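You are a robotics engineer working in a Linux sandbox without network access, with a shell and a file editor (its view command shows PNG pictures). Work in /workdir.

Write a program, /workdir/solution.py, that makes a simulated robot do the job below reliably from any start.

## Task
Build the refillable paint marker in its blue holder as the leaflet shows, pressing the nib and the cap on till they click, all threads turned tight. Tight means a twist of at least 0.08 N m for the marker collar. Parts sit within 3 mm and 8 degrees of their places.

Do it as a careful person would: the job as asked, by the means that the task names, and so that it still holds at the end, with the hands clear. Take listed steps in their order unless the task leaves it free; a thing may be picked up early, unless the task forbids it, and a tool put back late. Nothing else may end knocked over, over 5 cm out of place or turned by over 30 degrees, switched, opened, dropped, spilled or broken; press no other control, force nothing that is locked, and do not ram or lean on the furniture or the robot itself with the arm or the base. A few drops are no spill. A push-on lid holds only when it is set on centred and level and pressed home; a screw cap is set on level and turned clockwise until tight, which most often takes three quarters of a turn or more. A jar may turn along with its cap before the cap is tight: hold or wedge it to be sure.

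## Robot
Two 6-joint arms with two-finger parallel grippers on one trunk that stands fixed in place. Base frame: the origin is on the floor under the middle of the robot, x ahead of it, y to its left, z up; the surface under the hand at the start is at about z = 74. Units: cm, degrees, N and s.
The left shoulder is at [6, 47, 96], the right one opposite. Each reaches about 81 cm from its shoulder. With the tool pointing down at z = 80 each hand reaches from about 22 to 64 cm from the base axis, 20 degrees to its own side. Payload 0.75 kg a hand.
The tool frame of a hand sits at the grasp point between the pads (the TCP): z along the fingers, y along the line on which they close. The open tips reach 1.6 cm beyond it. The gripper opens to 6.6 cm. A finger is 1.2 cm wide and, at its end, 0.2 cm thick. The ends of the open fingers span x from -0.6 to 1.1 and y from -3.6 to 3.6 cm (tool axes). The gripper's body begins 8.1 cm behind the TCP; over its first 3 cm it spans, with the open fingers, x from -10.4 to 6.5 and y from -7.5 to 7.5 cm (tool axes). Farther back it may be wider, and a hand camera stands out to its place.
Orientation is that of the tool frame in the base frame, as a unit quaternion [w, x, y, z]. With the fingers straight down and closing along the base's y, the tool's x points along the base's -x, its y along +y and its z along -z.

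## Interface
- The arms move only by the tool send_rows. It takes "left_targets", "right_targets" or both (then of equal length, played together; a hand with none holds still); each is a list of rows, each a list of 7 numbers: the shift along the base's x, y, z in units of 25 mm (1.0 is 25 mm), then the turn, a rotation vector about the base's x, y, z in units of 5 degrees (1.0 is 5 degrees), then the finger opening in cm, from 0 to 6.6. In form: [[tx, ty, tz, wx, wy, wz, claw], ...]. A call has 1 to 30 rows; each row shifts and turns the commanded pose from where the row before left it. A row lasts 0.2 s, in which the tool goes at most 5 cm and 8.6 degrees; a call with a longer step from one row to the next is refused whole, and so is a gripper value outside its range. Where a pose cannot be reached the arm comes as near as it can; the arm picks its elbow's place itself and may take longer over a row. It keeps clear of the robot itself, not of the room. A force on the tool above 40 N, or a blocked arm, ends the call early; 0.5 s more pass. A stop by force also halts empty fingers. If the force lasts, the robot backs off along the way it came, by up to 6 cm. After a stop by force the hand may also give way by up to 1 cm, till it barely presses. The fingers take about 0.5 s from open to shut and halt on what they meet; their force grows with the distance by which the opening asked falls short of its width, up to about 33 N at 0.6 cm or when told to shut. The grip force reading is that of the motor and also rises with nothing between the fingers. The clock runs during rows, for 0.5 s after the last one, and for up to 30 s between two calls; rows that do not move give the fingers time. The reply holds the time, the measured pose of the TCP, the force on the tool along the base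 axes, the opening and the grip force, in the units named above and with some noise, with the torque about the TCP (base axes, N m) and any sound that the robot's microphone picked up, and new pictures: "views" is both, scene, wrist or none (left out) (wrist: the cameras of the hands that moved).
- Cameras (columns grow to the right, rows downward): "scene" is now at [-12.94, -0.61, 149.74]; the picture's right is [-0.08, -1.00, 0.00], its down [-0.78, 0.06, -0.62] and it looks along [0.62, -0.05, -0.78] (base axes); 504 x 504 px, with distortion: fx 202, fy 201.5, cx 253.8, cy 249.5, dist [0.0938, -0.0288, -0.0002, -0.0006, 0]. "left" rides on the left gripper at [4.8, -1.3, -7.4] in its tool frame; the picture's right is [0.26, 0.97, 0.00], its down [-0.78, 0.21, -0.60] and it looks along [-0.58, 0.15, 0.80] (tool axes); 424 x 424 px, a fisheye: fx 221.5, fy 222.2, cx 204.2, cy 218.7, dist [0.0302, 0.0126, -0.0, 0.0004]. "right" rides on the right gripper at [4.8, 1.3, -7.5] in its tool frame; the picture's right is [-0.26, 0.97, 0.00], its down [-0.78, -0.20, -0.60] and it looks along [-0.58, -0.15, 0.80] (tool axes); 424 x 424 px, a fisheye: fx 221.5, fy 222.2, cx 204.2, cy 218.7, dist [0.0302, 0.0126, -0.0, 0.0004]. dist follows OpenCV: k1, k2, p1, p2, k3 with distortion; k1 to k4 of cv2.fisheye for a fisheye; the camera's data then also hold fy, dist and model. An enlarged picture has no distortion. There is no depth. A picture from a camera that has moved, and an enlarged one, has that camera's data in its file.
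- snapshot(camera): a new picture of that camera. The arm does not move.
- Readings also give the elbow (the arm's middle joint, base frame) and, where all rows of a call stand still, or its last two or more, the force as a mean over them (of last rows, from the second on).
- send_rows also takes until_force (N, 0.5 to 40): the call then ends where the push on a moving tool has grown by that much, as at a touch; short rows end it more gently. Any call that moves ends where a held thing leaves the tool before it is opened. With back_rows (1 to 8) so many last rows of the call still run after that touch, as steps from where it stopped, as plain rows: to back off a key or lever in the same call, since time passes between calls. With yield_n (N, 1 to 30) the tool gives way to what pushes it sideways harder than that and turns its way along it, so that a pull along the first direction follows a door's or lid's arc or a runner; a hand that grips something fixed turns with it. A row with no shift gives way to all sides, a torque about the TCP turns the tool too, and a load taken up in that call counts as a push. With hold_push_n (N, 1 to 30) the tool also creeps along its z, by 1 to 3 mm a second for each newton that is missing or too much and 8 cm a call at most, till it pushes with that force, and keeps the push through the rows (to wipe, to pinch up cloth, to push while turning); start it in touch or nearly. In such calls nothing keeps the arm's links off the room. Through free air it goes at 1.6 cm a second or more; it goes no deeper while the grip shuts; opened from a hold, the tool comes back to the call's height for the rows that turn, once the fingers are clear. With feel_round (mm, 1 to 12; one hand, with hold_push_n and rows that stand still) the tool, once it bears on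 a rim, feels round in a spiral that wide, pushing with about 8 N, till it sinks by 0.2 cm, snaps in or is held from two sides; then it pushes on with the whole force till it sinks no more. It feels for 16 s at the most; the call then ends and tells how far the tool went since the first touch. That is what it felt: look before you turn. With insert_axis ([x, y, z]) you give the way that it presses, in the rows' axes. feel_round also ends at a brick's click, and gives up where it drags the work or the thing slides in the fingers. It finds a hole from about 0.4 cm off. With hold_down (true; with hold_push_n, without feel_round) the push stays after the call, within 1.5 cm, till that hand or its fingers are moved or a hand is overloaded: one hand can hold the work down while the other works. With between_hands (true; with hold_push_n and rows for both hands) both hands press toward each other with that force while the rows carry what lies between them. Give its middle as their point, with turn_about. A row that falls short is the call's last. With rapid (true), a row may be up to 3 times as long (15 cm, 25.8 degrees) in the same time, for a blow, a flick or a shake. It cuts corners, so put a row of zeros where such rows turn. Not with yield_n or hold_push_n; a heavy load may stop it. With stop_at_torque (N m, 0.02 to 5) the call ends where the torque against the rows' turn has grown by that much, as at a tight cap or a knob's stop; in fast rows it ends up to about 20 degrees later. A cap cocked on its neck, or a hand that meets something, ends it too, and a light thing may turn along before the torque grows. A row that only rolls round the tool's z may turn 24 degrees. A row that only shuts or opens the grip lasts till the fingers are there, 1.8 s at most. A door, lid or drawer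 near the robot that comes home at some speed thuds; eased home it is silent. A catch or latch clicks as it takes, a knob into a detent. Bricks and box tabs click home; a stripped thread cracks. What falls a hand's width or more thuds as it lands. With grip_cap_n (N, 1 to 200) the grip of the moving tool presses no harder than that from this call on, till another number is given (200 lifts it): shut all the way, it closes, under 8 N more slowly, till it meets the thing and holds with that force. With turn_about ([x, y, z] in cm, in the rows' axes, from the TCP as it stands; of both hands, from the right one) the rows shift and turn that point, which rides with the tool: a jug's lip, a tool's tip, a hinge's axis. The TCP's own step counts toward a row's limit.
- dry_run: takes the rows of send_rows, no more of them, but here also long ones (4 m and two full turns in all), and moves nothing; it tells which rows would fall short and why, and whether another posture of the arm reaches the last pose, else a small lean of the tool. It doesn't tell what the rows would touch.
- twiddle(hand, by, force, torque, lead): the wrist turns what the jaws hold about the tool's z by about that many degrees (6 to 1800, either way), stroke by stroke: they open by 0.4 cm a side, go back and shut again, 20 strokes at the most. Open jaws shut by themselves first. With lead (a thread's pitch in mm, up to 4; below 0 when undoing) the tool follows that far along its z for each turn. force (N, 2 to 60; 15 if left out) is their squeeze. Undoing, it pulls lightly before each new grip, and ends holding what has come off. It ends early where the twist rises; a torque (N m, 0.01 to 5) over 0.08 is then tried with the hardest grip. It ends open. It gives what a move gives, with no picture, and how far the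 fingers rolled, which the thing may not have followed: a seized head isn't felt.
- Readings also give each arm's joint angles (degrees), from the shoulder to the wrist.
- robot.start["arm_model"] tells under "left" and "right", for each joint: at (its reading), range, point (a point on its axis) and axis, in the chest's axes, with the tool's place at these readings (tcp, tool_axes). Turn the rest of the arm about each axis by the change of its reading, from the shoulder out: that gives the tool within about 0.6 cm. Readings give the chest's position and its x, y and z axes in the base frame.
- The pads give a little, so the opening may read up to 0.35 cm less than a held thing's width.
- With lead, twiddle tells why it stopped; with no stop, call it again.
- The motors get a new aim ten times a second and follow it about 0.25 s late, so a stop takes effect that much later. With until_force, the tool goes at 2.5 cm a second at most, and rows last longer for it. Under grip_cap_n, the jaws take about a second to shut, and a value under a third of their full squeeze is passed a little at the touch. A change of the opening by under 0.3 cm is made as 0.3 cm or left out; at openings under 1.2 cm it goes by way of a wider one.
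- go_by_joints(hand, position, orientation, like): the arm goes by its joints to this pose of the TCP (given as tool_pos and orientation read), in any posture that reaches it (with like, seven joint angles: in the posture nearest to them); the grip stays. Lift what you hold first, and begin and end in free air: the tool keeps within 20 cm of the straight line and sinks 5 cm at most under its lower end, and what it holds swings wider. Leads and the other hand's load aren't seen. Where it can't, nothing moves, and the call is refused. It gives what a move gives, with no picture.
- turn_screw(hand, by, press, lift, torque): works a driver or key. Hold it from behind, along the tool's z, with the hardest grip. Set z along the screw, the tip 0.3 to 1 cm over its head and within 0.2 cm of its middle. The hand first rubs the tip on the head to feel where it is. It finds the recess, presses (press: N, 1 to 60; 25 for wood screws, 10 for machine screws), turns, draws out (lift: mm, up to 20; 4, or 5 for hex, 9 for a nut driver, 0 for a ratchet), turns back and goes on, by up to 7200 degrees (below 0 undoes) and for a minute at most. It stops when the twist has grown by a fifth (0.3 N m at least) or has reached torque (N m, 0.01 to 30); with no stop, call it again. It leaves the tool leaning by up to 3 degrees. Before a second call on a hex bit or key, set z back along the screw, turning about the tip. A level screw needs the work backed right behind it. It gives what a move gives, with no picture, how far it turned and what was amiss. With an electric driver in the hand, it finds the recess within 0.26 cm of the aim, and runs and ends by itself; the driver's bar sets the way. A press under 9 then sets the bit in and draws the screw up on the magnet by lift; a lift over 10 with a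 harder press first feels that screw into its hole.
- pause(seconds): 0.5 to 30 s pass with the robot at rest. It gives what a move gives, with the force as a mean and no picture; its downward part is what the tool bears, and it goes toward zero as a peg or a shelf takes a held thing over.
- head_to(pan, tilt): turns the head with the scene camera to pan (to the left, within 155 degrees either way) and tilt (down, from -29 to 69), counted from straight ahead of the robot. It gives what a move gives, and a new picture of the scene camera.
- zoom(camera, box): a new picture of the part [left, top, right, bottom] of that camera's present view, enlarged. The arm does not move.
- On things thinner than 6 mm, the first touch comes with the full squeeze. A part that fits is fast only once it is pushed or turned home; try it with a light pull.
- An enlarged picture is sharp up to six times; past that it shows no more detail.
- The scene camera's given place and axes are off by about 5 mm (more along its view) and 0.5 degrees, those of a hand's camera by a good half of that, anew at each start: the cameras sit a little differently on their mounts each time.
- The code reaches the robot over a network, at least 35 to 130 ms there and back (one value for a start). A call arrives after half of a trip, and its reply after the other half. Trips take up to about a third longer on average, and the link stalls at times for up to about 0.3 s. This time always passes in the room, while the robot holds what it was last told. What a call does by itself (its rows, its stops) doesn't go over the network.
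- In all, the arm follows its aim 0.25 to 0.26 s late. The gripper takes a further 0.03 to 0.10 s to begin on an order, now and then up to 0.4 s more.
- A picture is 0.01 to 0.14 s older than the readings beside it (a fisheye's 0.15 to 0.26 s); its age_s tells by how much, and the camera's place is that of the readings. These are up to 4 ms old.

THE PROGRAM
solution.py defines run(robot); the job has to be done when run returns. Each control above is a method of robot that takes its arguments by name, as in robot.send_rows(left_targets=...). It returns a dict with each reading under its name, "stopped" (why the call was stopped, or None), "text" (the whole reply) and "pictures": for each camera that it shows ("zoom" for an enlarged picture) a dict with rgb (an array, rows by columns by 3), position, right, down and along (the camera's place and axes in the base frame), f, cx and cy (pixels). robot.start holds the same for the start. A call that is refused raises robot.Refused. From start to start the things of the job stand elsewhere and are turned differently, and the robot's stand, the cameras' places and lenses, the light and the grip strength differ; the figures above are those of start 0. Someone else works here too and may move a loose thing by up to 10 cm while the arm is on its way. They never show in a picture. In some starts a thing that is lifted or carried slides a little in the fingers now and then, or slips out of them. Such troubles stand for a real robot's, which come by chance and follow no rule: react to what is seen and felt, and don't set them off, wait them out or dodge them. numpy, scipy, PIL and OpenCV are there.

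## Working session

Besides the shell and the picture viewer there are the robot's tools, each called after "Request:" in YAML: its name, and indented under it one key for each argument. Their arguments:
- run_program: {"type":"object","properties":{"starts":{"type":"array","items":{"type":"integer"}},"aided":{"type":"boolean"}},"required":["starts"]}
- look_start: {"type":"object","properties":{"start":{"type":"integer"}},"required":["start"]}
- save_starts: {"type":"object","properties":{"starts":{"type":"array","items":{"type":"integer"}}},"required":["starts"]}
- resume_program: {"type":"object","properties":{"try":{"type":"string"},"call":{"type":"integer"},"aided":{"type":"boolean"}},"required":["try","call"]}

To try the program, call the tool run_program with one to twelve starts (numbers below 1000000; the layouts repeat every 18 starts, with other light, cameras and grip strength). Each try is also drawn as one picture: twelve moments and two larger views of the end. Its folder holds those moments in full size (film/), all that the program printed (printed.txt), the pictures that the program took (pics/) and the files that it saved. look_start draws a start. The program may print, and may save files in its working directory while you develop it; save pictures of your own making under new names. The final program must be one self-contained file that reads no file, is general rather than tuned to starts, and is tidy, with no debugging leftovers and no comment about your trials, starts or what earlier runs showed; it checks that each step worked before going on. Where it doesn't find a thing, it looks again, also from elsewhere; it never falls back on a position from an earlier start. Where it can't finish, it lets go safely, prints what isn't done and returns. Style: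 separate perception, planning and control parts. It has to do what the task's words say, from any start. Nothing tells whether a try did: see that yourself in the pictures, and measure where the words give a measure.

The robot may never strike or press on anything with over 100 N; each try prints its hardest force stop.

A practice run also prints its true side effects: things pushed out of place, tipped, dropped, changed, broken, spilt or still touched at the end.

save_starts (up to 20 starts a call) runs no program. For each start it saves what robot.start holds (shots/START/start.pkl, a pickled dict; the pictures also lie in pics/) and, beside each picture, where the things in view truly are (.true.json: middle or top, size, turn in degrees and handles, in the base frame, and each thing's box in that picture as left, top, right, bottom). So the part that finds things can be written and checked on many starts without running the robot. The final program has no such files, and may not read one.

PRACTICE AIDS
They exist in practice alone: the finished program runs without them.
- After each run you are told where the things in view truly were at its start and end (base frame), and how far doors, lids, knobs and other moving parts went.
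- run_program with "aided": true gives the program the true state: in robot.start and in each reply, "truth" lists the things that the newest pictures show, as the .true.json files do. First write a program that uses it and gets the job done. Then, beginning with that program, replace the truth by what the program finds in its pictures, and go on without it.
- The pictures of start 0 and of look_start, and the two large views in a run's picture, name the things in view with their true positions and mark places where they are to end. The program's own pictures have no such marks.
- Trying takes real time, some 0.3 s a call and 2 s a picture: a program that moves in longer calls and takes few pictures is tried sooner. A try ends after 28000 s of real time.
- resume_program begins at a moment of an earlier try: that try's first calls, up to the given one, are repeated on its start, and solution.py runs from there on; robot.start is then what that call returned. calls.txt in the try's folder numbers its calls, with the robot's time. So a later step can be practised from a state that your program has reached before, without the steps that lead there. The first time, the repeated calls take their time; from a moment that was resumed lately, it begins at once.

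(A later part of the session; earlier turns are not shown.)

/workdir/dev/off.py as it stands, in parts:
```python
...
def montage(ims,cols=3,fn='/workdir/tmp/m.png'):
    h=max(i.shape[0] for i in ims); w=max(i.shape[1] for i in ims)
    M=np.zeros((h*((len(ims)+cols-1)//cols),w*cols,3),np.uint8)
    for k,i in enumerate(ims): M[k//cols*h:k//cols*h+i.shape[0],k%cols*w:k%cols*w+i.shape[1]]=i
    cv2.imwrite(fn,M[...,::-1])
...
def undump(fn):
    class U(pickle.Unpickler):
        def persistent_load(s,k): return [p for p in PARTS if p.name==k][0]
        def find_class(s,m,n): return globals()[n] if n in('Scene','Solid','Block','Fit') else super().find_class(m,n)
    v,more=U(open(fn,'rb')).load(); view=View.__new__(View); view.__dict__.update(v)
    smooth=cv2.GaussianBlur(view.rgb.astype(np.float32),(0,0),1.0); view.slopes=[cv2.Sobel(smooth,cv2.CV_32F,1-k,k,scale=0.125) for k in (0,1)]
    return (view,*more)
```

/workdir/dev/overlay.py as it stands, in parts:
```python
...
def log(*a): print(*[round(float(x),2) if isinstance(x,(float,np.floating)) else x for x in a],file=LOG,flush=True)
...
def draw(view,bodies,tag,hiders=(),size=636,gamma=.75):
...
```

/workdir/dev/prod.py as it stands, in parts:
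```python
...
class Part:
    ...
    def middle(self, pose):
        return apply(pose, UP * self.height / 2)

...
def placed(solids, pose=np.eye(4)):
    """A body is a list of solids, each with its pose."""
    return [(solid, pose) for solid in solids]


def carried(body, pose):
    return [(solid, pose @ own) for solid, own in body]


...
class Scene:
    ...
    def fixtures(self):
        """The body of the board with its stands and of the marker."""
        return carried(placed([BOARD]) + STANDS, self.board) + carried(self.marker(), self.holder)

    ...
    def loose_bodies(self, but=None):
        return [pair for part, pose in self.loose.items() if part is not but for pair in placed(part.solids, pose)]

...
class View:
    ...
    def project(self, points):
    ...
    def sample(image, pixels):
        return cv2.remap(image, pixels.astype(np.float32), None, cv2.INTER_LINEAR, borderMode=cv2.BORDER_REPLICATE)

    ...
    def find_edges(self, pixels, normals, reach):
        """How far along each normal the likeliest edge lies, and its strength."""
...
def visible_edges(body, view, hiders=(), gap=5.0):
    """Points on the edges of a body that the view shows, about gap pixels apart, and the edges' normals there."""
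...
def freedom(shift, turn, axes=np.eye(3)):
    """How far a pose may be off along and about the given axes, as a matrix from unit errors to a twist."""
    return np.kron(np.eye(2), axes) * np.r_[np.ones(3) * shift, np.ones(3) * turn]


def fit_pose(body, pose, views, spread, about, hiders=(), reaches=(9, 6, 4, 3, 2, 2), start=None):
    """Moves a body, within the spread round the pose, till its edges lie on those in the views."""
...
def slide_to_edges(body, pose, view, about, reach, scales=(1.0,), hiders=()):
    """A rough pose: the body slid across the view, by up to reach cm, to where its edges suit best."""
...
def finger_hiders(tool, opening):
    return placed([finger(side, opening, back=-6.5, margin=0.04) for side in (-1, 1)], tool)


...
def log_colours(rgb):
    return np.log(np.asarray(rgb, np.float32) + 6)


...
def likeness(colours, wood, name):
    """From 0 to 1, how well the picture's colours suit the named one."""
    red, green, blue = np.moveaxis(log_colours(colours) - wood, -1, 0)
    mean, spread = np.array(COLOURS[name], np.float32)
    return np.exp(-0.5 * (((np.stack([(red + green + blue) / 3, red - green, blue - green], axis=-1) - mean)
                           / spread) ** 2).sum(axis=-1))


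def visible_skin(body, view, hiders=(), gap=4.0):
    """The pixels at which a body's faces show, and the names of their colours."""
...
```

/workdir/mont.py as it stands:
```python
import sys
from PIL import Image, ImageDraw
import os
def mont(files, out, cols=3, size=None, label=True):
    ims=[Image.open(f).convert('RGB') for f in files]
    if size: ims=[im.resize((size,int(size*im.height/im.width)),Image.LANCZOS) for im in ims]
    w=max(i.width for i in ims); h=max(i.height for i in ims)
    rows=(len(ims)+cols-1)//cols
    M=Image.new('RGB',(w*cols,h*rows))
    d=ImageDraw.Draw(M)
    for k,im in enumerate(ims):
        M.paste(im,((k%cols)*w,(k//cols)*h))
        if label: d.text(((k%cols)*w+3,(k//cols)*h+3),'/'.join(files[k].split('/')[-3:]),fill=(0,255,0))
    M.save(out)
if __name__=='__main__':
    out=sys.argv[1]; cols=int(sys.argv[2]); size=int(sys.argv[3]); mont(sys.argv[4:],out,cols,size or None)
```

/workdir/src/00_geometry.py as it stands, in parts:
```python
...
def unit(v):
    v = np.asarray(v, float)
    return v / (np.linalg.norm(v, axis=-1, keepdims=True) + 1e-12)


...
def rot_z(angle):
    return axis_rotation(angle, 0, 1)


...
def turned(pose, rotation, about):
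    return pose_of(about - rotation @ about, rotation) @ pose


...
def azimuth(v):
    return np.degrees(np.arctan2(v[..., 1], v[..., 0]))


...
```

View /workdir/tmp/m.png

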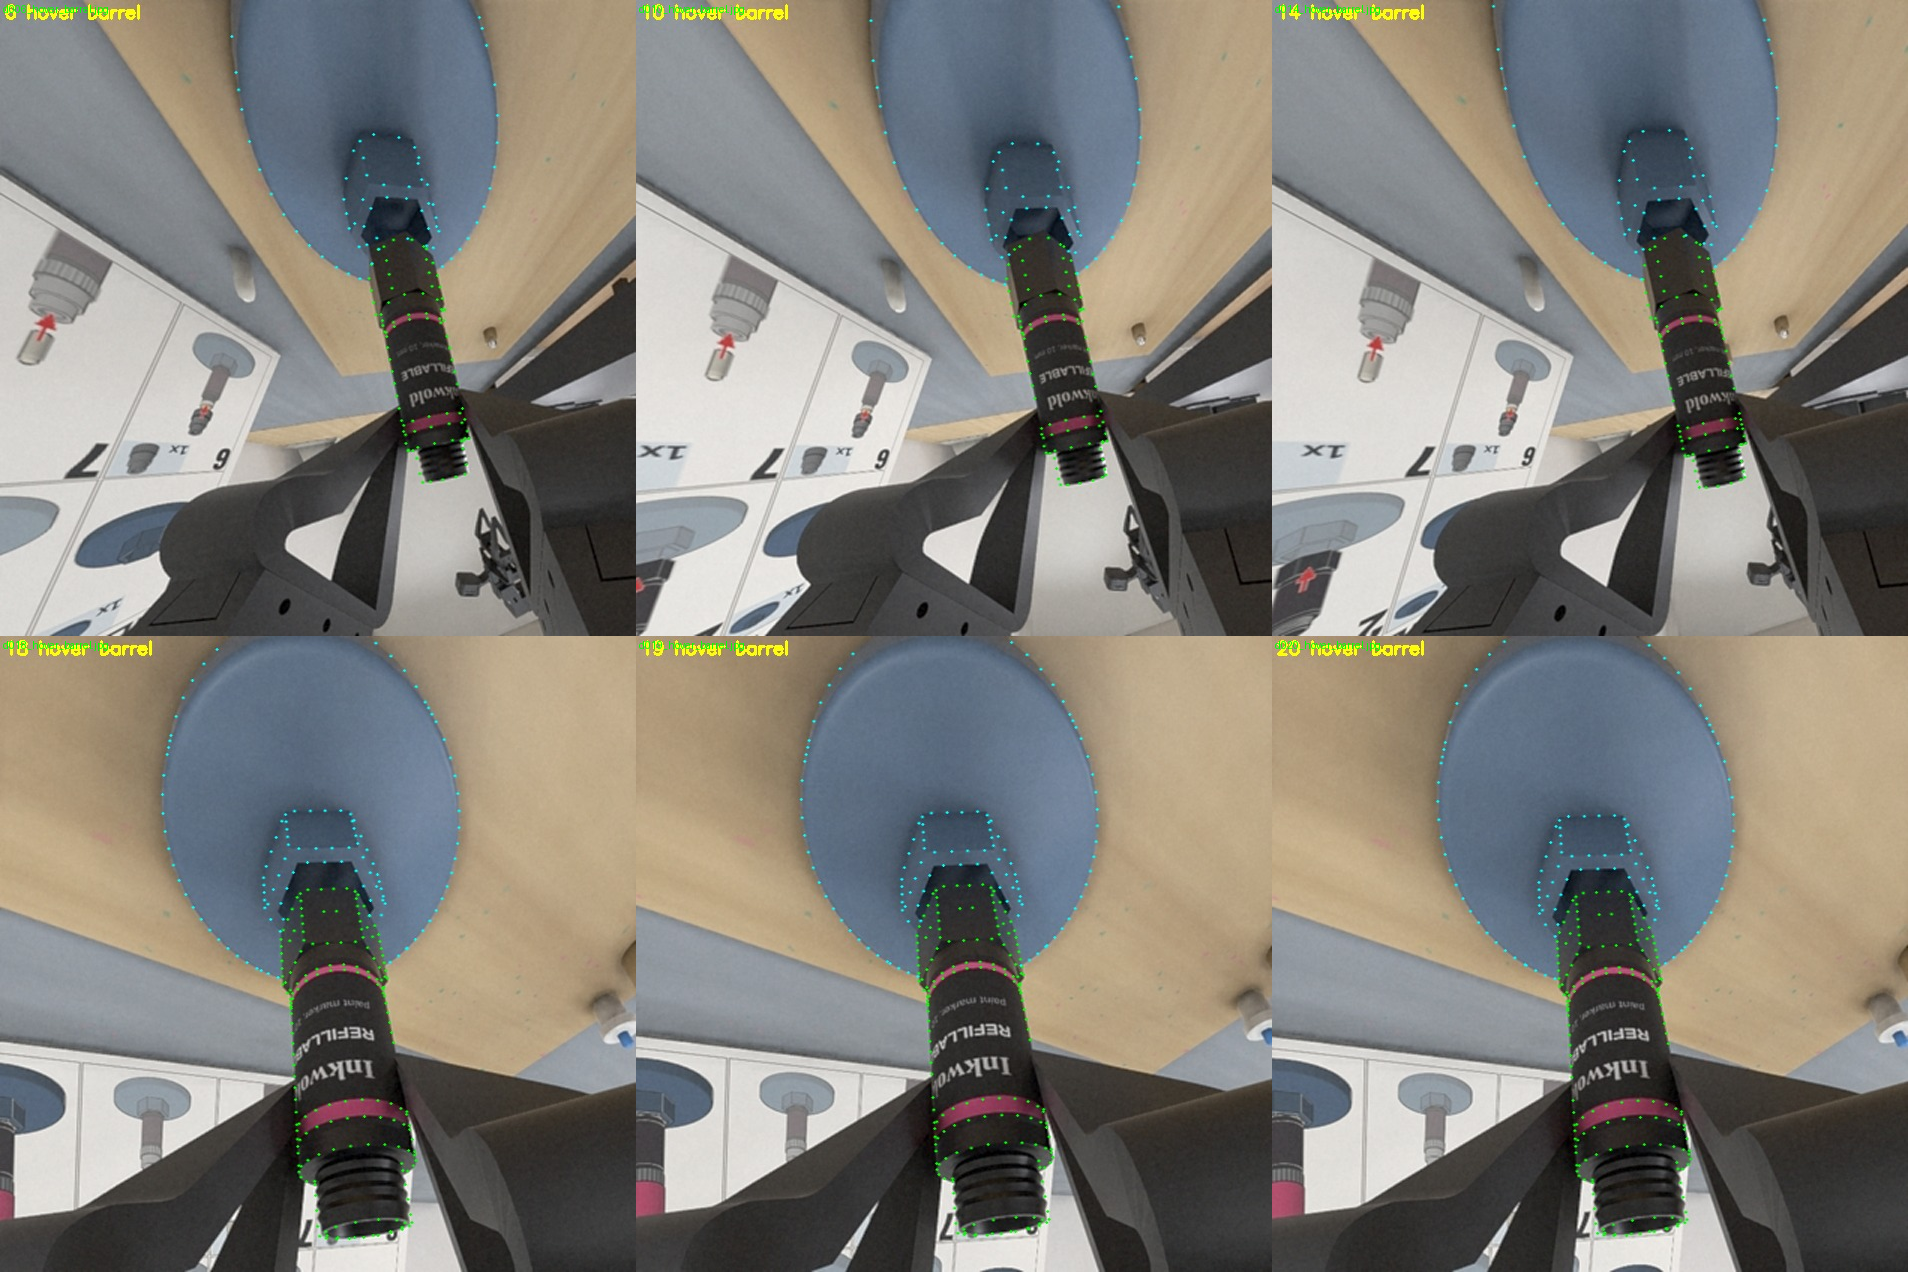

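```bash
cd /workdir && sed -n 1,62p runs/026_start1/log.txt | cut -c1-200; cd runs/026_start1; python3 ../../mont.py /workdir/tmp/m.png 3 636 $(ls d*loose_barrel* | head -1) $(ls d*hover_barrel* | sed -n '1p;5p;9p;10p;11p')
```

```text
board 0.8 [49.25  3.83 75.6 ]
holder 0.88 [ 0.08 -0.01 -0.    0.   -0.    0.53]
  found cap 0.73 (array([42.55, 13.1 , 78.4 ]), array([-0.,  0.,  1.]))
  found barrel 0.44 (array([48.53, -6.42, 80.55]), array([ 0., -0.,  1.]))
  found foam ring 0.49 (array([ 47.19, -17.56,  76.06]), array([ 0.01, -0.  ,  1.  ]))
  found valve 0.69 (array([37.71, -9.51, 77.6 ]), array([-0.01, -0.  ,  1.  ]))
  found collar 0.35 (array([55.37, -7.98, 77.85]), array([0., 0., 1.]))
  found nib 0.46 (array([ 50.48, -20.02,  76.05]), array([0., 0., 1.]))
  found ball 0.46 (array([37.15, 17.74, 77.2 ]), array([0., 0., 1.]))
LEG barrel left 2.34 lean 30.21 None
loc left 0.83 [-0.55  0.96  0.69 -0.93 -1.64  0.58] [0.08 0.07 0.04 0.18 0.27 0.13]
loc left 0.83 [-0.12 -0.05 -0.31  0.24 -0.31  0.04] [0.08 0.06 0.04 0.13 0.23 0.14]
loc left 0.81 [ 0.03  0.15 -0.    0.57  0.12  0.08] [0.08 0.06 0.06 0.17 0.22 0.16]
loc left 0.81 [-0.1  -0.2   0.08  0.43 -0.31  0.11] [0.07 0.09 0.05 0.29 0.22 0.21]
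  ways [(0.7, 0.63), (0.68, 0.61), (0.7, 0.63)]
  gap 0.01 [0.02 0.02 0.05 0.14 0.14 0.92]
loose barrel 0.63 [-0.07 -0.02  0.01] [ 0. -0.  1.] above floor 0.0
LEG barrel left 1.11 lean 40.04 None
loc left 0.89 [-0.1  -0.2  -0.01  0.61 -0.32  0.54] [0.08 0.07 0.05 0.26 0.25 0.24]
  ways [(0.77, 0.66), (0.77, 0.66), (0.78, 0.66)]
  gap 0.0 [0.02 0.02 0.04 0.14 0.14 0.82]
loose barrel 0.66 [-0.   -0.05  0.  ] [ 0. -0.  1.] above floor 0.0
  at grasp [ 0.05  0.03 -0.06  0.03 -0.09 -0.04]
  width 2.57 23.6
loc left 0.76 [ 0.05  0.04 -0.1   0.02  0.11 -0.22] [0.05 0.04 0.04 0.17 0.19 0.18]
marker 0.65 [-0.02 -0.01  0.14 -0.03 -0.04  0.15] [0.03 0.03 0.05 0.33 0.33 1.55]
held barrel 0.67 2.57 [-0.07  0.03 -0.15  0.43 -0.35 -0.07] [0.03 0.04 0.02 0.49 0.35 2.75]
  enter [ 0.15 -0.09  4.48] -> [ 0.02 -0.07  3.68] RIM [-7.0, 4.9, 4.5]
marker 0.64 [-0.02 -0.    0.11 -0.02 -0.04  0.27] [0.03 0.03 0.04 0.32 0.32 1.69]
held barrel 0.65 2.57 [ 0.01 -0.   -0.01  0.23 -0.02  0.17] [0.03 0.04 0.02 0.48 0.32 2.46]
  enter [ 0.16 -0.07  4.47] -> [ 0.25 -0.    3.83] RIM [-2.5, 3.1, 2.6]
marker 0.67 [-0.01 -0.02  0.11 -0.02 -0.09  0.23] [0.03 0.03 0.05 0.33 0.33 1.69]
held barrel 0.65 2.57 [-0.    0.02 -0.   -0.05 -0.09  0.14] [0.03 0.04 0.02 0.48 0.34 2.36]
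  enter [ 0.14 -0.13  4.43] -> [ 0.02 -0.13  3.74] RIM [-3.5, 4.2, 4.6]
marker 0.6 [-0.01 -0.03  0.13 -0.04 -0.08 -0.  ] [0.03 0.03 0.04 0.32 0.32 1.64]
held barrel 0.63 2.55 [ 0.01 -0.   -0.01  0.28  0.13  0.25] [0.03 0.04 0.02 0.51 0.35 2.95]
  enter [ 0.09 -0.05  4.31] -> [ 0.06 -0.02  3.79] RIM [-5.1, 4.3, 6.9]
marker 0.62 [-0.04 -0.01  0.11  0.02 -0.04  0.17] [0.03 0.03 0.04 0.33 0.33 1.79]
held barrel 0.64 2.55 [ 0.01 -0.   -0.01 -0.19  0.02 -0.28] [0.03 0.04 0.02 0.49 0.35 3.08]
  enter [0.18 0.04 4.41] -> [0.   0.05 3.76] RIM [-2.6, 1.7, 1.1]
marker 0.6 [ 0.   -0.01  0.11  0.04 -0.08  0.14] [0.03 0.03 0.04 0.33 0.33 1.74]
held barrel 0.63 2.55 [-0.05  0.02  0.05 -0.21 -0.54 -0.03] [0.03 0.04 0.02 0.52 0.34 2.86]
  enter [ 0.05 -0.02  4.42] -> [-0.14 -0.1   3.73] RIM [-6.1, 5.0, 3.5]
marker 0.63 [-0.01 -0.05  0.11 -0.04 -0.07  0.2 ] [0.03 0.03 0.05 0.32 0.32 1.67]
held barrel 0.64 2.55 [ 0.01  0.   -0.02 -0.23  0.16 -0.25] [0.03 0.04 0.02 0.5  0.36 3.04]
  enter [ 0.07 -0.07  4.36] -> [ 0.04 -0.15  3.72] RIM [-1.8, 1.8, 4.7]
marker 0.64 [-0.03 -0.03  0.11 -0.04 -0.06  0.29] [0.03 0.03 0.04 0.32 0.32 1.62]
held barrel 0.65 2.55 [-0.   -0.    0.01  0.29 -0.09  0.31] [0.03 0.04 0.02 0.5  0.34 2.72]
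  enter [ 0.19 -0.16  4.59] -> [ 0.17 -0.17  3.81] RIM [-1.4, 0.7, 5.1]
marker 0.62 [-0.03 -0.    0.11  0.03 -0.07  0.3 ] [0.02 0.03 0.04 0.33 0.32 1.69]
held barrel 0.65 2.55 [ 0.01 -0.   -0.01 -0.04  0.1  -0.08] [0.03 0.04 0.02 0.48 0.32 2.45]
  enter [ 0.12 -0.08  4.23] -> [-0.04 -0.04  3.7 ] RIM [-2.0, 1.9, 4.0]
SETBACK barrel the barrel does not go in
loc left 0.73 [ 0.01 -0.05 -0.16  0.29 -0.    0.44] [0.04 0.06 0.04 0.15 0.21 0.28]
held barrel 0.6 2.55 [-0.08  0.02  0.06 -0.85 -1.   -0.39] [0.02 0.01 0.01 0.19 0.26 1.63]
  set down [0.03 0.04 0.13 0.03 0.1  0.12] [-3.7, 5.6, 5.0]
holder 0.87 [ 0.09 -0.01 -0.    0.   -0.    0.57]
  found cap 0.74 (array([42.55, 13.09, 78.39]), array([-0., -0.,  1.]))
  found barrel 0.43 (array([41.28, -2.14, 80.68]), array([0., 0., 1.]))
  found foam ring 0.48 (array([ 47.19, -17.57,  76.06]), array([ 0.01, -0.  ,  1.  ]))
  found valve 0.7 (array([37.71, -9.52, 77.6 ]), array([-0.02, -0.  ,  1.  ]))
  found collar 0.6 (array([55.36, -7.96, 77.85]), array([ 0.  , -0.01,  1.  ]))
```

View /workdir/tmp/m.png

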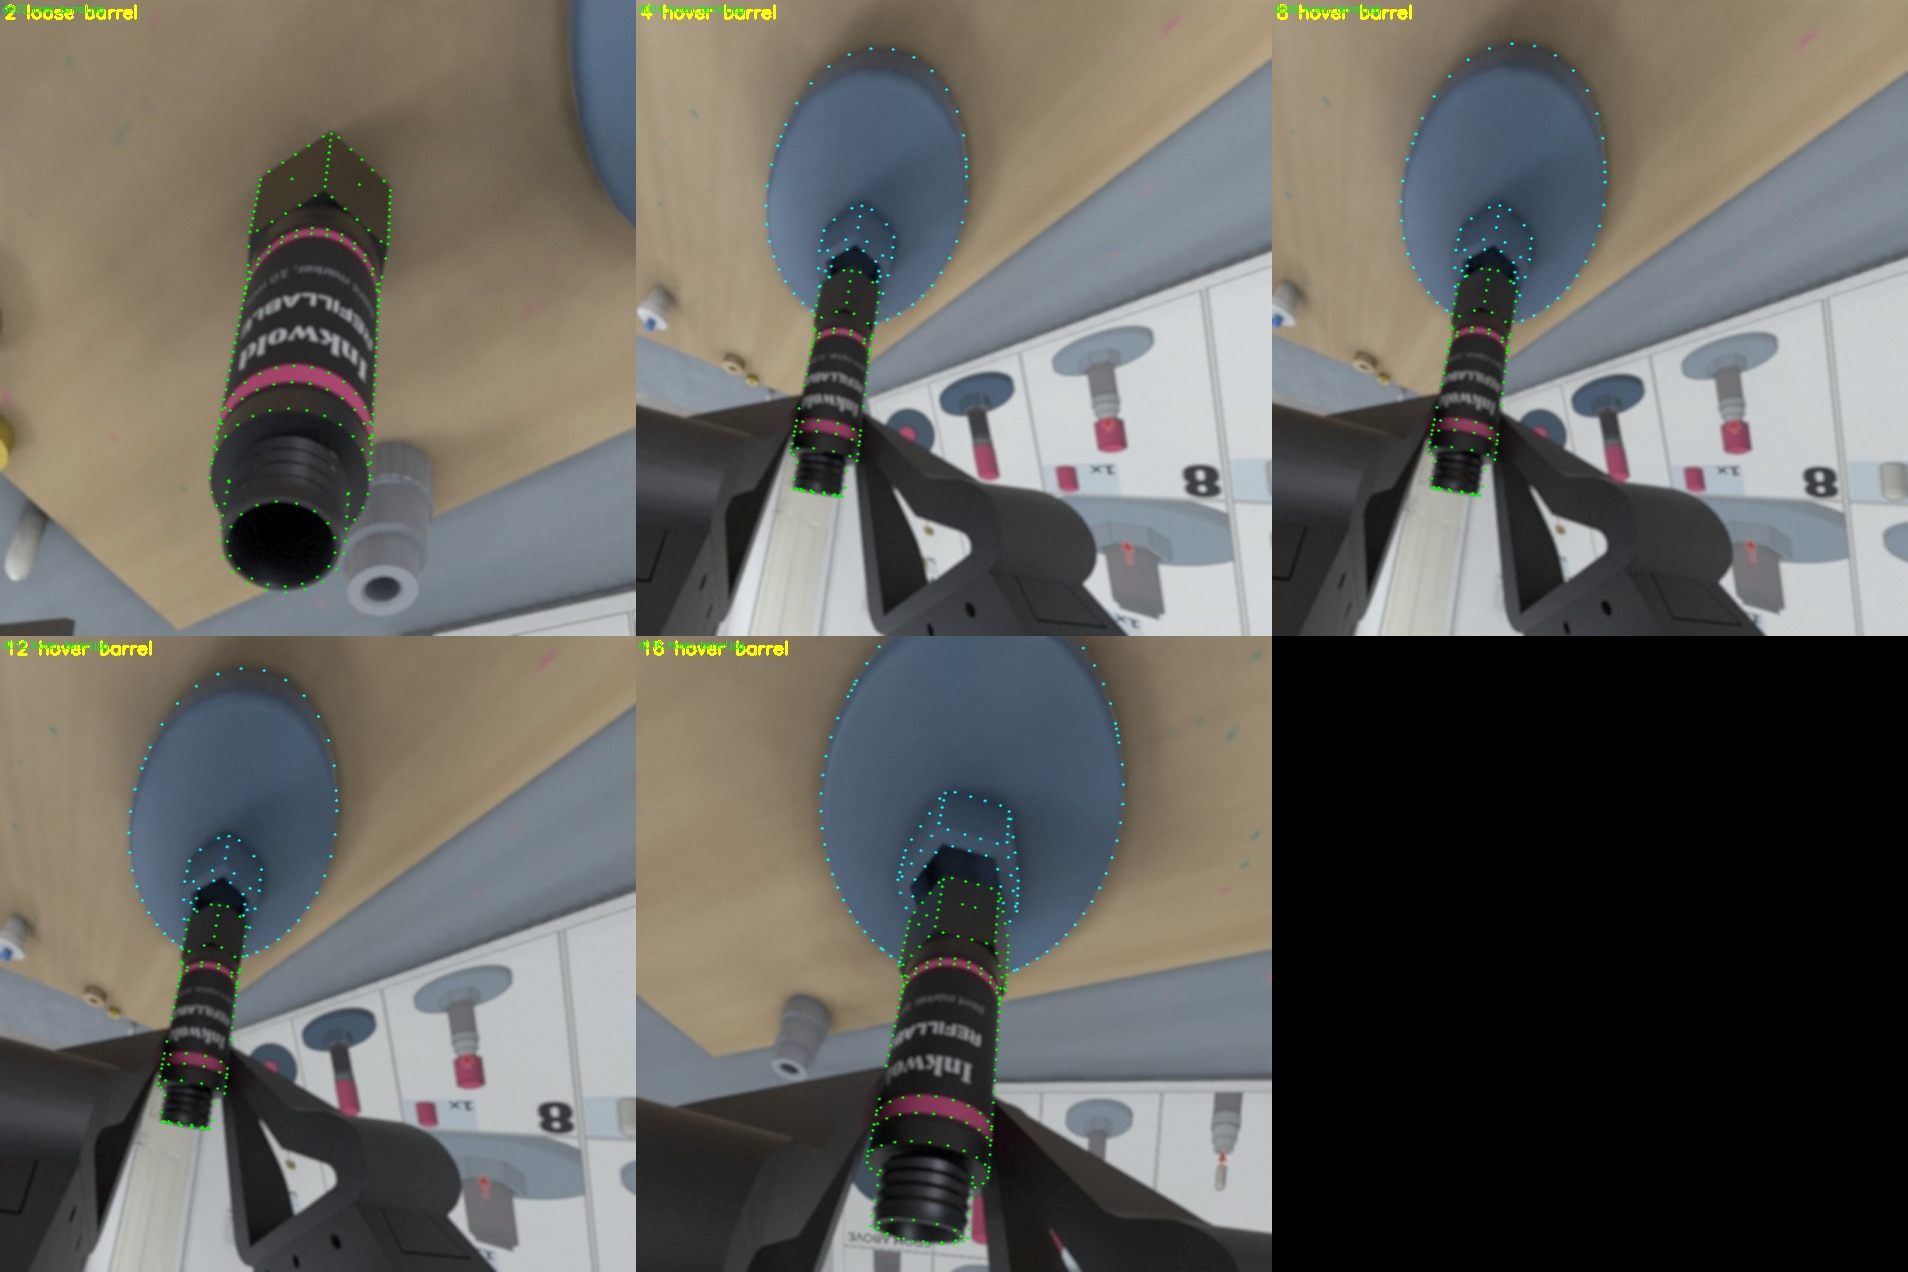

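```bash
cd /workdir && grep -l feel_round -r dev runs/*/calls.txt 2>/dev/null; ls dev; cat dev/resume.py; grep -h "enter" runs/02[1-6]*/log.txt | awk '{print $0}' | wc -l; for d in runs/021* runs/023* runs/026*; do echo $d $(sed -n '1,/DONE barrel/p' $d/log.txt | grep -E "enter|^LEG" | sed -E 's/LEG barrel (left|right) [0-9.]+ lean ([0-9]+).*/L\2/; s/.*(RIM|IN) .*/\1/' | tr '\n' ' '); done
```

```text
__pycache__
bundle.py
e1.py
e2.py
e3.py
e3b.py
e4.py
e5.py
e6.py
fing.py
fing2.py
g1.py
kin.py
lib0.py
off.py
overlay.py
prod.py
resume.py
shape.py
t1.py
t2.py
t3.py
vis0.py
def run(robot):
    robot=Proxy(robot); job,=load(robot,PKL)
    try: job.build()
    except Setback as setback: print('Not done',setback)
    job.free_hands(); report(job)
86
runs/021_start7 LEG ball left 0.98 lean 10.0 None LEG valve left 0.6 lean 9.31 None IN LEG foam ring left 0.59 lean 9.98 None IN LEG collar left 0.79 lean 19.71 None RIM RIM IN LEG nib left 0.66 lean 9.08 None IN LEG cap left 0.58 lean 29.26 None IN
runs/023_start0 L30 IN
runs/023_start2 L50 L50 IN
runs/023_start3 L20 RIM RIM IN
runs/026_start1 L30 L40 RIM RIM RIM RIM RIM RIM RIM RIM RIM L30 IN
runs/026_start11 L90 L50 RIM RIM RIM RIM RIM RIM RIM RIM RIM L30 RIM RIM IN
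runs/026_start4 L30 IN
runs/026_start6 L20 RIM RIM IN
runs/026_start8
runs/026_start9 L20 IN
```

```bash
cd /workdir && cat > tmp/cap.py <<'EOF'
exec(open('/workdir/dev/off.py').read())
ims=[]
for fn in sorted(glob.glob('/workdir/runs/02[36]_*/v*loose_cap.pkl')+glob.glob('/workdir/runs/02[36]_*/v*loose_collar.pkl')):
    view,wood,scene,part,tool,width=undump(fn)
    pose=scene.loose[part]
    if abs(pose[2,2])>.7: continue
    hiders=finger_hiders(tool,width)
    body=placed(part.solids); middle=part.middle(pose); hid=hiders+scene.loose_bodies(part)+scene.fixtures()[1:-1]
    out=[]
    for start in (pose,turned(pose,rot_z(180),middle)):
        start = slide_to_edges(body, start, view, middle, 1.0, (0.88, 0.92, 0.96, 1, 1.04, 1.08, 1.12), hid)
        fit = fit_pose(body, start, [view], freedom(0.4, [3, 3, 10]), part.middle(start), hid, (14, 9, 6, 4, 3, 2, 2))
        px,names=visible_skin(carried(body,fit.pose),view,hid)
        col=view.sample(view.rgb,px[None])[0]
        s=''
        for n in np.unique(names):
            r,g,b=(log_colours(col[names==n])-wood).T
            s+=f' {n}:{(names==n).sum()} L{likeness(col[names==n],wood,n).mean():.2f} ({np.median((r+g+b)/3):.2f},{np.median(r-g):.2f},{np.median(b-g):.2f})'
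        ll=np.mean(np.concatenate([np.log(likeness(col[names==n],wood,n)+.02) for n in np.unique(names)]))
        out.append(f'   az {azimuth(fit.pose[:3,2]):5.0f} m {fit.match:.2f} ll {ll:.2f}'+s)
    print(fn[14:],'facing',round(unit(view.eye-middle)@pose[:3,2],2)); print('\n'.join(out))
    ims.append(draw(view,[],None,size=300))
montage(ims,6)
EOF
export OMP_NUM_THREADS=1; python3 tmp/cap.py
```

```text
023_start2/v031_loose_collar.pkl facing -0.47
   az     6 m 0.54 ll -0.12 dark grey:452 L0.83 (-1.01,-0.17,0.31) grey:2331 L0.91 (-0.29,-0.16,0.30)
   az  -174 m 0.30 ll -0.59 dark grey:28 L0.00 (-0.29,-0.00,0.02) grey:1608 L0.76 (-0.30,-0.16,0.30)
023_start2/v033_loose_collar.pkl facing 0.06
   az    29 m 0.77 ll -0.32 grey:2439 L0.72 (-0.02,-0.16,0.30)
   az  -151 m 0.43 ll -1.31 grey:2393 L0.49 (-0.02,-0.16,0.30)
023_start2/v034_loose_collar.pkl facing -0.08
   az    29 m 0.78 ll -0.27 grey:2466 L0.75 (-0.05,-0.16,0.30)
   az  -151 m 0.33 ll -1.07 dark grey:18 L0.02 (-0.00,-0.17,0.30) grey:2363 L0.56 (-0.06,-0.16,0.30)
023_start2/v058_loose_cap.pkl facing -0.17
   az   -27 m 0.97 ll -0.09 pink:2231 L0.90 (-0.35,0.83,0.73)
   az   153 m 0.78 ll -0.23 pink:2070 L0.87 (-0.35,0.83,0.73)
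023_start2/v060_loose_cap.pkl facing 0.3
   az   -60 m 0.78 ll -0.18 pink:2162 L0.83 (-0.38,0.87,0.74)
   az   120 m 0.48 ll -0.31 dark pink:115 L0.02 (-0.61,0.49,0.31) pink:2683 L0.83 (-0.38,0.87,0.74)
026_start11/v063_loose_cap.pkl facing 0.19
   az   -91 m 0.86 ll -0.13 pink:2212 L0.86 (-0.50,0.84,0.73)
   az    89 m 0.77 ll -0.15 pink:2419 L0.86 (-0.49,0.84,0.72)
026_start4/v022_loose_collar.pkl facing 0.03
   az   -90 m 0.72 ll -0.44 grey:2475 L0.63 (-0.20,-0.20,0.32)
   az    90 m 0.34 ll -0.55 grey:2300 L0.57 (-0.22,-0.20,0.32)
026_start4/v023_loose_collar.pkl facing -0.09
   az   -90 m 0.77 ll -0.44 grey:2504 L0.63 (-0.22,-0.20,0.32)
   az    91 m 0.29 ll -0.59 dark grey:31 L0.06 (-0.11,-0.20,0.32) grey:2033 L0.60 (-0.24,-0.20,0.32)
026_start9/v051_loose_cap.pkl facing -0.36
   az    -7 m 0.67 ll -0.15 dark pink:112 L0.32 (-0.75,0.88,0.73) pink:1847 L0.91 (-0.42,0.86,0.73)
   az   173 m 0.66 ll -0.17 pink:1427 L0.88 (-0.43,0.86,0.73)
026_start9/v052_loose_cap.pkl facing 0.23
   az   173 m 0.59 ll -0.14 pink:2200 L0.90 (-0.33,0.86,0.73)
   az    -7 m 0.86 ll -0.06 pink:2490 L0.92 (-0.33,0.86,0.73)
026_start9/v053_loose_cap.pkl facing -0.35
   az    -7 m 0.68 ll -0.14 dark pink:128 L0.33 (-0.77,0.89,0.73) pink:1722 L0.93 (-0.37,0.86,0.73)
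   az   173 m 0.64 ll -0.15 pink:1346 L0.90 (-0.37,0.86,0.73)
026_start9/v054_loose_cap.pkl facing 0.2
   az   173 m 0.56 ll -0.08 pink:2205 L0.91 (-0.29,0.85,0.73)
   az    -7 m 0.94 ll -0.06 pink:2521 L0.92 (-0.30,0.86,0.73)
026_start9/v055_loose_cap.pkl facing -0.37
   az    -7 m 0.69 ll -0.14 dark pink:133 L0.35 (-0.80,0.89,0.73) pink:1843 L0.92 (-0.38,0.86,0.73)
   az   173 m 0.65 ll -0.15 pink:1424 L0.90 (-0.39,0.86,0.72)
026_start9/v056_loose_cap.pkl facing 0.21
   az   173 m 0.54 ll -0.08 pink:2202 L0.91 (-0.29,0.86,0.73)
   az    -7 m 0.95 ll -0.06 pink:2490 L0.92 (-0.29,0.86,0.73)
026_start9/v057_loose_cap.pkl facing -0.35
   az    -7 m 0.67 ll -0.14 dark pink:126 L0.30 (-0.73,0.88,0.72) pink:1727 L0.93 (-0.36,0.86,0.73)
   az   173 m 0.65 ll -0.14 pink:1349 L0.90 (-0.36,0.86,0.73)
026_start9/v059_loose_cap.pkl facing 0.21
   az   173 m 0.60 ll -0.13 pink:2186 L0.90 (-0.30,0.86,0.73)
   az    -7 m 0.94 ll -0.06 pink:2483 L0.92 (-0.30,0.86,0.73)
026_start9/v060_loose_cap.pkl facing -0.35
   az    -7 m 0.67 ll -0.15 dark pink:105 L0.33 (-0.78,0.89,0.73) pink:1735 L0.90 (-0.43,0.87,0.73)
   az   173 m 0.64 ll -0.16 pink:1373 L0.88 (-0.43,0.86,0.73)
026_start9/v061_loose_cap.pkl facing 0.21
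   az   173 m 0.66 ll -0.14 pink:2199 L0.90 (-0.36,0.86,0.73)
   az    -7 m 0.94 ll -0.07 pink:2473 L0.92 (-0.36,0.86,0.73)
026_start9/v062_loose_cap.pkl facing -0.37
   az    -7 m 0.68 ll -0.14 dark pink:138 L0.33 (-0.78,0.88,0.73) pink:1835 L0.93 (-0.37,0.86,0.72)
   az   173 m 0.64 ll -0.15 pink:1402 L0.90 (-0.37,0.86,0.72)
026_start9/v063_loose_cap.pkl facing 0.2
   az   173 m 0.67 ll -0.13 pink:2271 L0.90 (-0.29,0.85,0.73)
   az    -7 m 0.95 ll -0.06 pink:2519 L0.92 (-0.28,0.85,0.73)
026_start9/v064_loose_cap.pkl facing -0.37
   az    -7 m 0.69 ll -0.14 dark pink:137 L0.30 (-0.75,0.88,0.72) pink:1858 L0.93 (-0.36,0.86,0.72)
   az   173 m 0.65 ll -0.14 pink:1418 L0.90 (-0.37,0.86,0.72)
026_start9/v065_loose_cap.pkl facing 0.2
   az   173 m 0.67 ll -0.14 pink:2268 L0.90 (-0.30,0.86,0.73)
   az    -7 m 0.96 ll -0.06 pink:2527 L0.92 (-0.30,0.86,0.73)
026_start9/v067_loose_cap.pkl facing -0.38
   az    -7 m 0.69 ll -0.15 dark pink:132 L0.27 (-0.70,0.87,0.73) pink:1890 L0.92 (-0.36,0.86,0.73)
   az   173 m 0.66 ll -0.14 pink:1467 L0.90 (-0.37,0.85,0.72)
026_start9/v068_loose_cap.pkl facing 0.23
   az   173 m 0.65 ll -0.16 pink:2182 L0.89 (-0.30,0.86,0.73)
   az    -7 m 0.87 ll -0.07 pink:2412 L0.92 (-0.30,0.86,0.73)
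026_start9/v069_loose_cap.pkl facing -0.34
   az    -7 m 0.69 ll -0.14 dark pink:109 L0.36 (-0.80,0.89,0.73) pink:1660 L0.91 (-0.42,0.86,0.73)
   az   173 m 0.64 ll -0.16 pink:1308 L0.89 (-0.42,0.86,0.73)
026_start9/v071_loose_cap.pkl facing 0.33
   az   -60 m 0.85 ll -0.15 pink:2074 L0.85 (-0.43,0.87,0.72)
   az   120 m 0.48 ll -0.32 dark pink:156 L0.03 (-0.78,0.55,0.32) pink:2642 L0.84 (-0.44,0.87,0.72)
```

View /workdir/tmp/m.png

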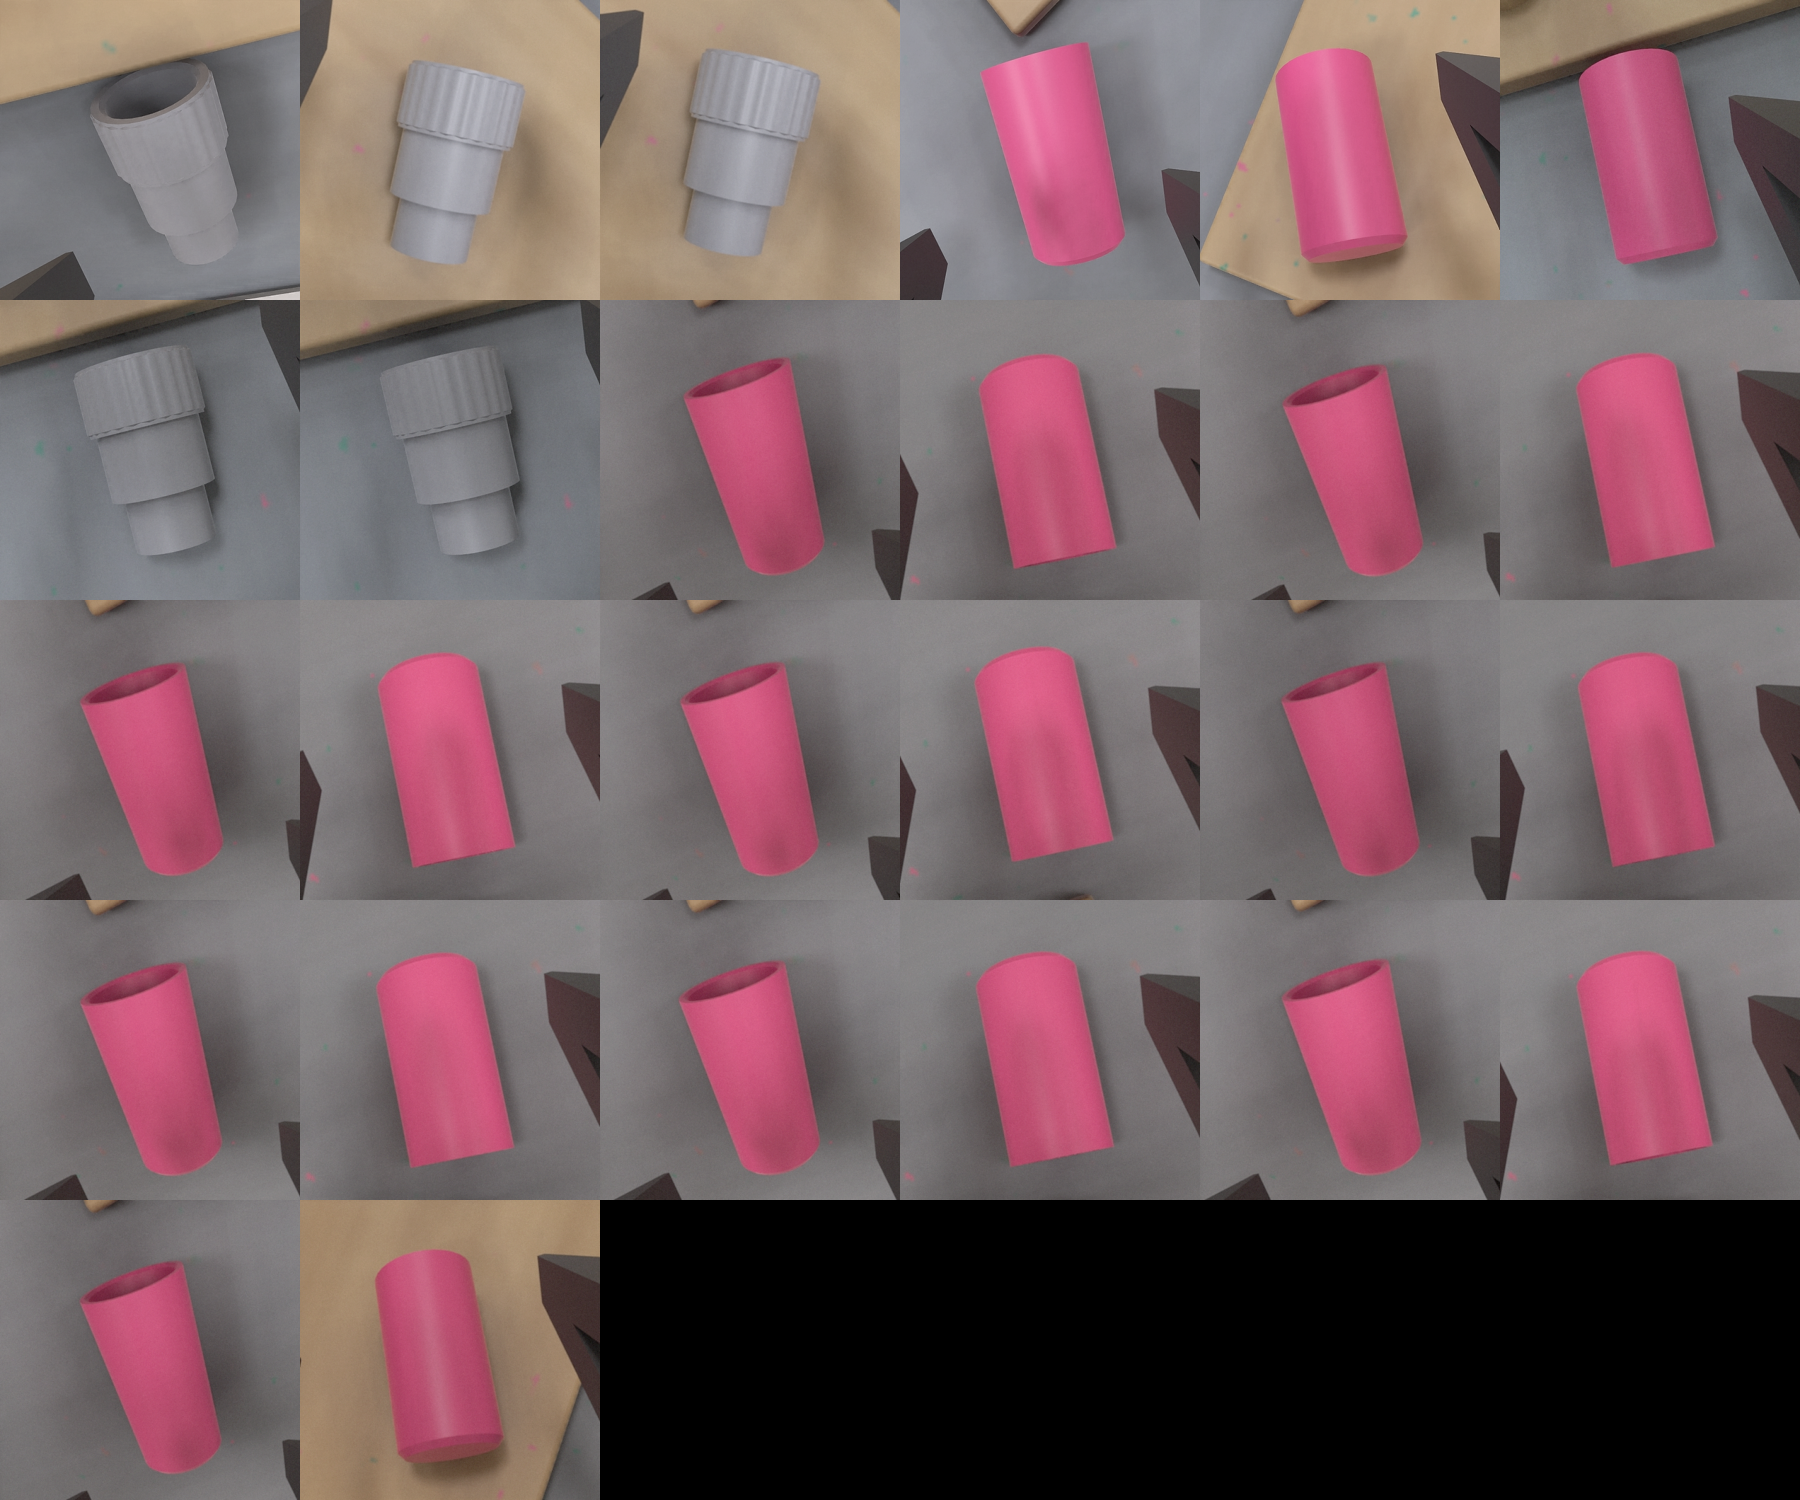

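```bash
cd /workdir && cat > tmp/cap2.py <<'EOF'
exec(open('/workdir/dev/off.py').read())
ims=[]
for fn in ['/workdir/runs/026_start9/v051_loose_cap.pkl','/workdir/runs/026_start9/v052_loose_cap.pkl']:
    view,wood,scene,part,tool,width=undump(fn)
    pose=scene.loose[part]
    hiders=finger_hiders(tool,width)
    body=placed(part.solids); middle=part.middle(pose); hid=hiders+scene.loose_bodies(part)+scene.fixtures()[1:-1]
    for start in (pose,turned(pose,rot_z(180),middle)):
        start = slide_to_edges(body, start, view, middle, 1.0, (0.88, 0.92, 0.96, 1, 1.04, 1.08, 1.12), hid)
        fit = fit_pose(body, start, [view], freedom(0.4, [3, 3, 10]), part.middle(start), hid, (14, 9, 6, 4, 3, 2, 2))
        im=draw(view,[],None,size=848)
        p,n=visible_edges(carried(body,fit.pose),view,hid); px=view.project(p); o,s=view.find_edges(px,n,2)
        for u,a,b in zip(px,o,s):
            cv2.circle(im,tuple(np.round(((u+.5)*848/view.size-.5)*16).astype(int)),20,(0,255,0) if abs(a)<1 and b>1.3 else (0,0,255) if b>1.3 else (255,255,0),-1,cv2.LINE_AA,4)
        ims.append(im); print(fit.match,fit.pose[:3,2],view.size)
montage(ims,2)
EOF
export OMP_NUM_THREADS=1; python3 tmp/cap2.py
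```

```text
0.6689419795221843 [ 0.99 -0.12  0.02] 424
0.6553398058252428 [-0.99  0.12 -0.  ] 424
0.5856573705179283 [-0.99  0.12 -0.01] 424
0.8608695652173913 [ 0.99 -0.12  0.03] 424
```

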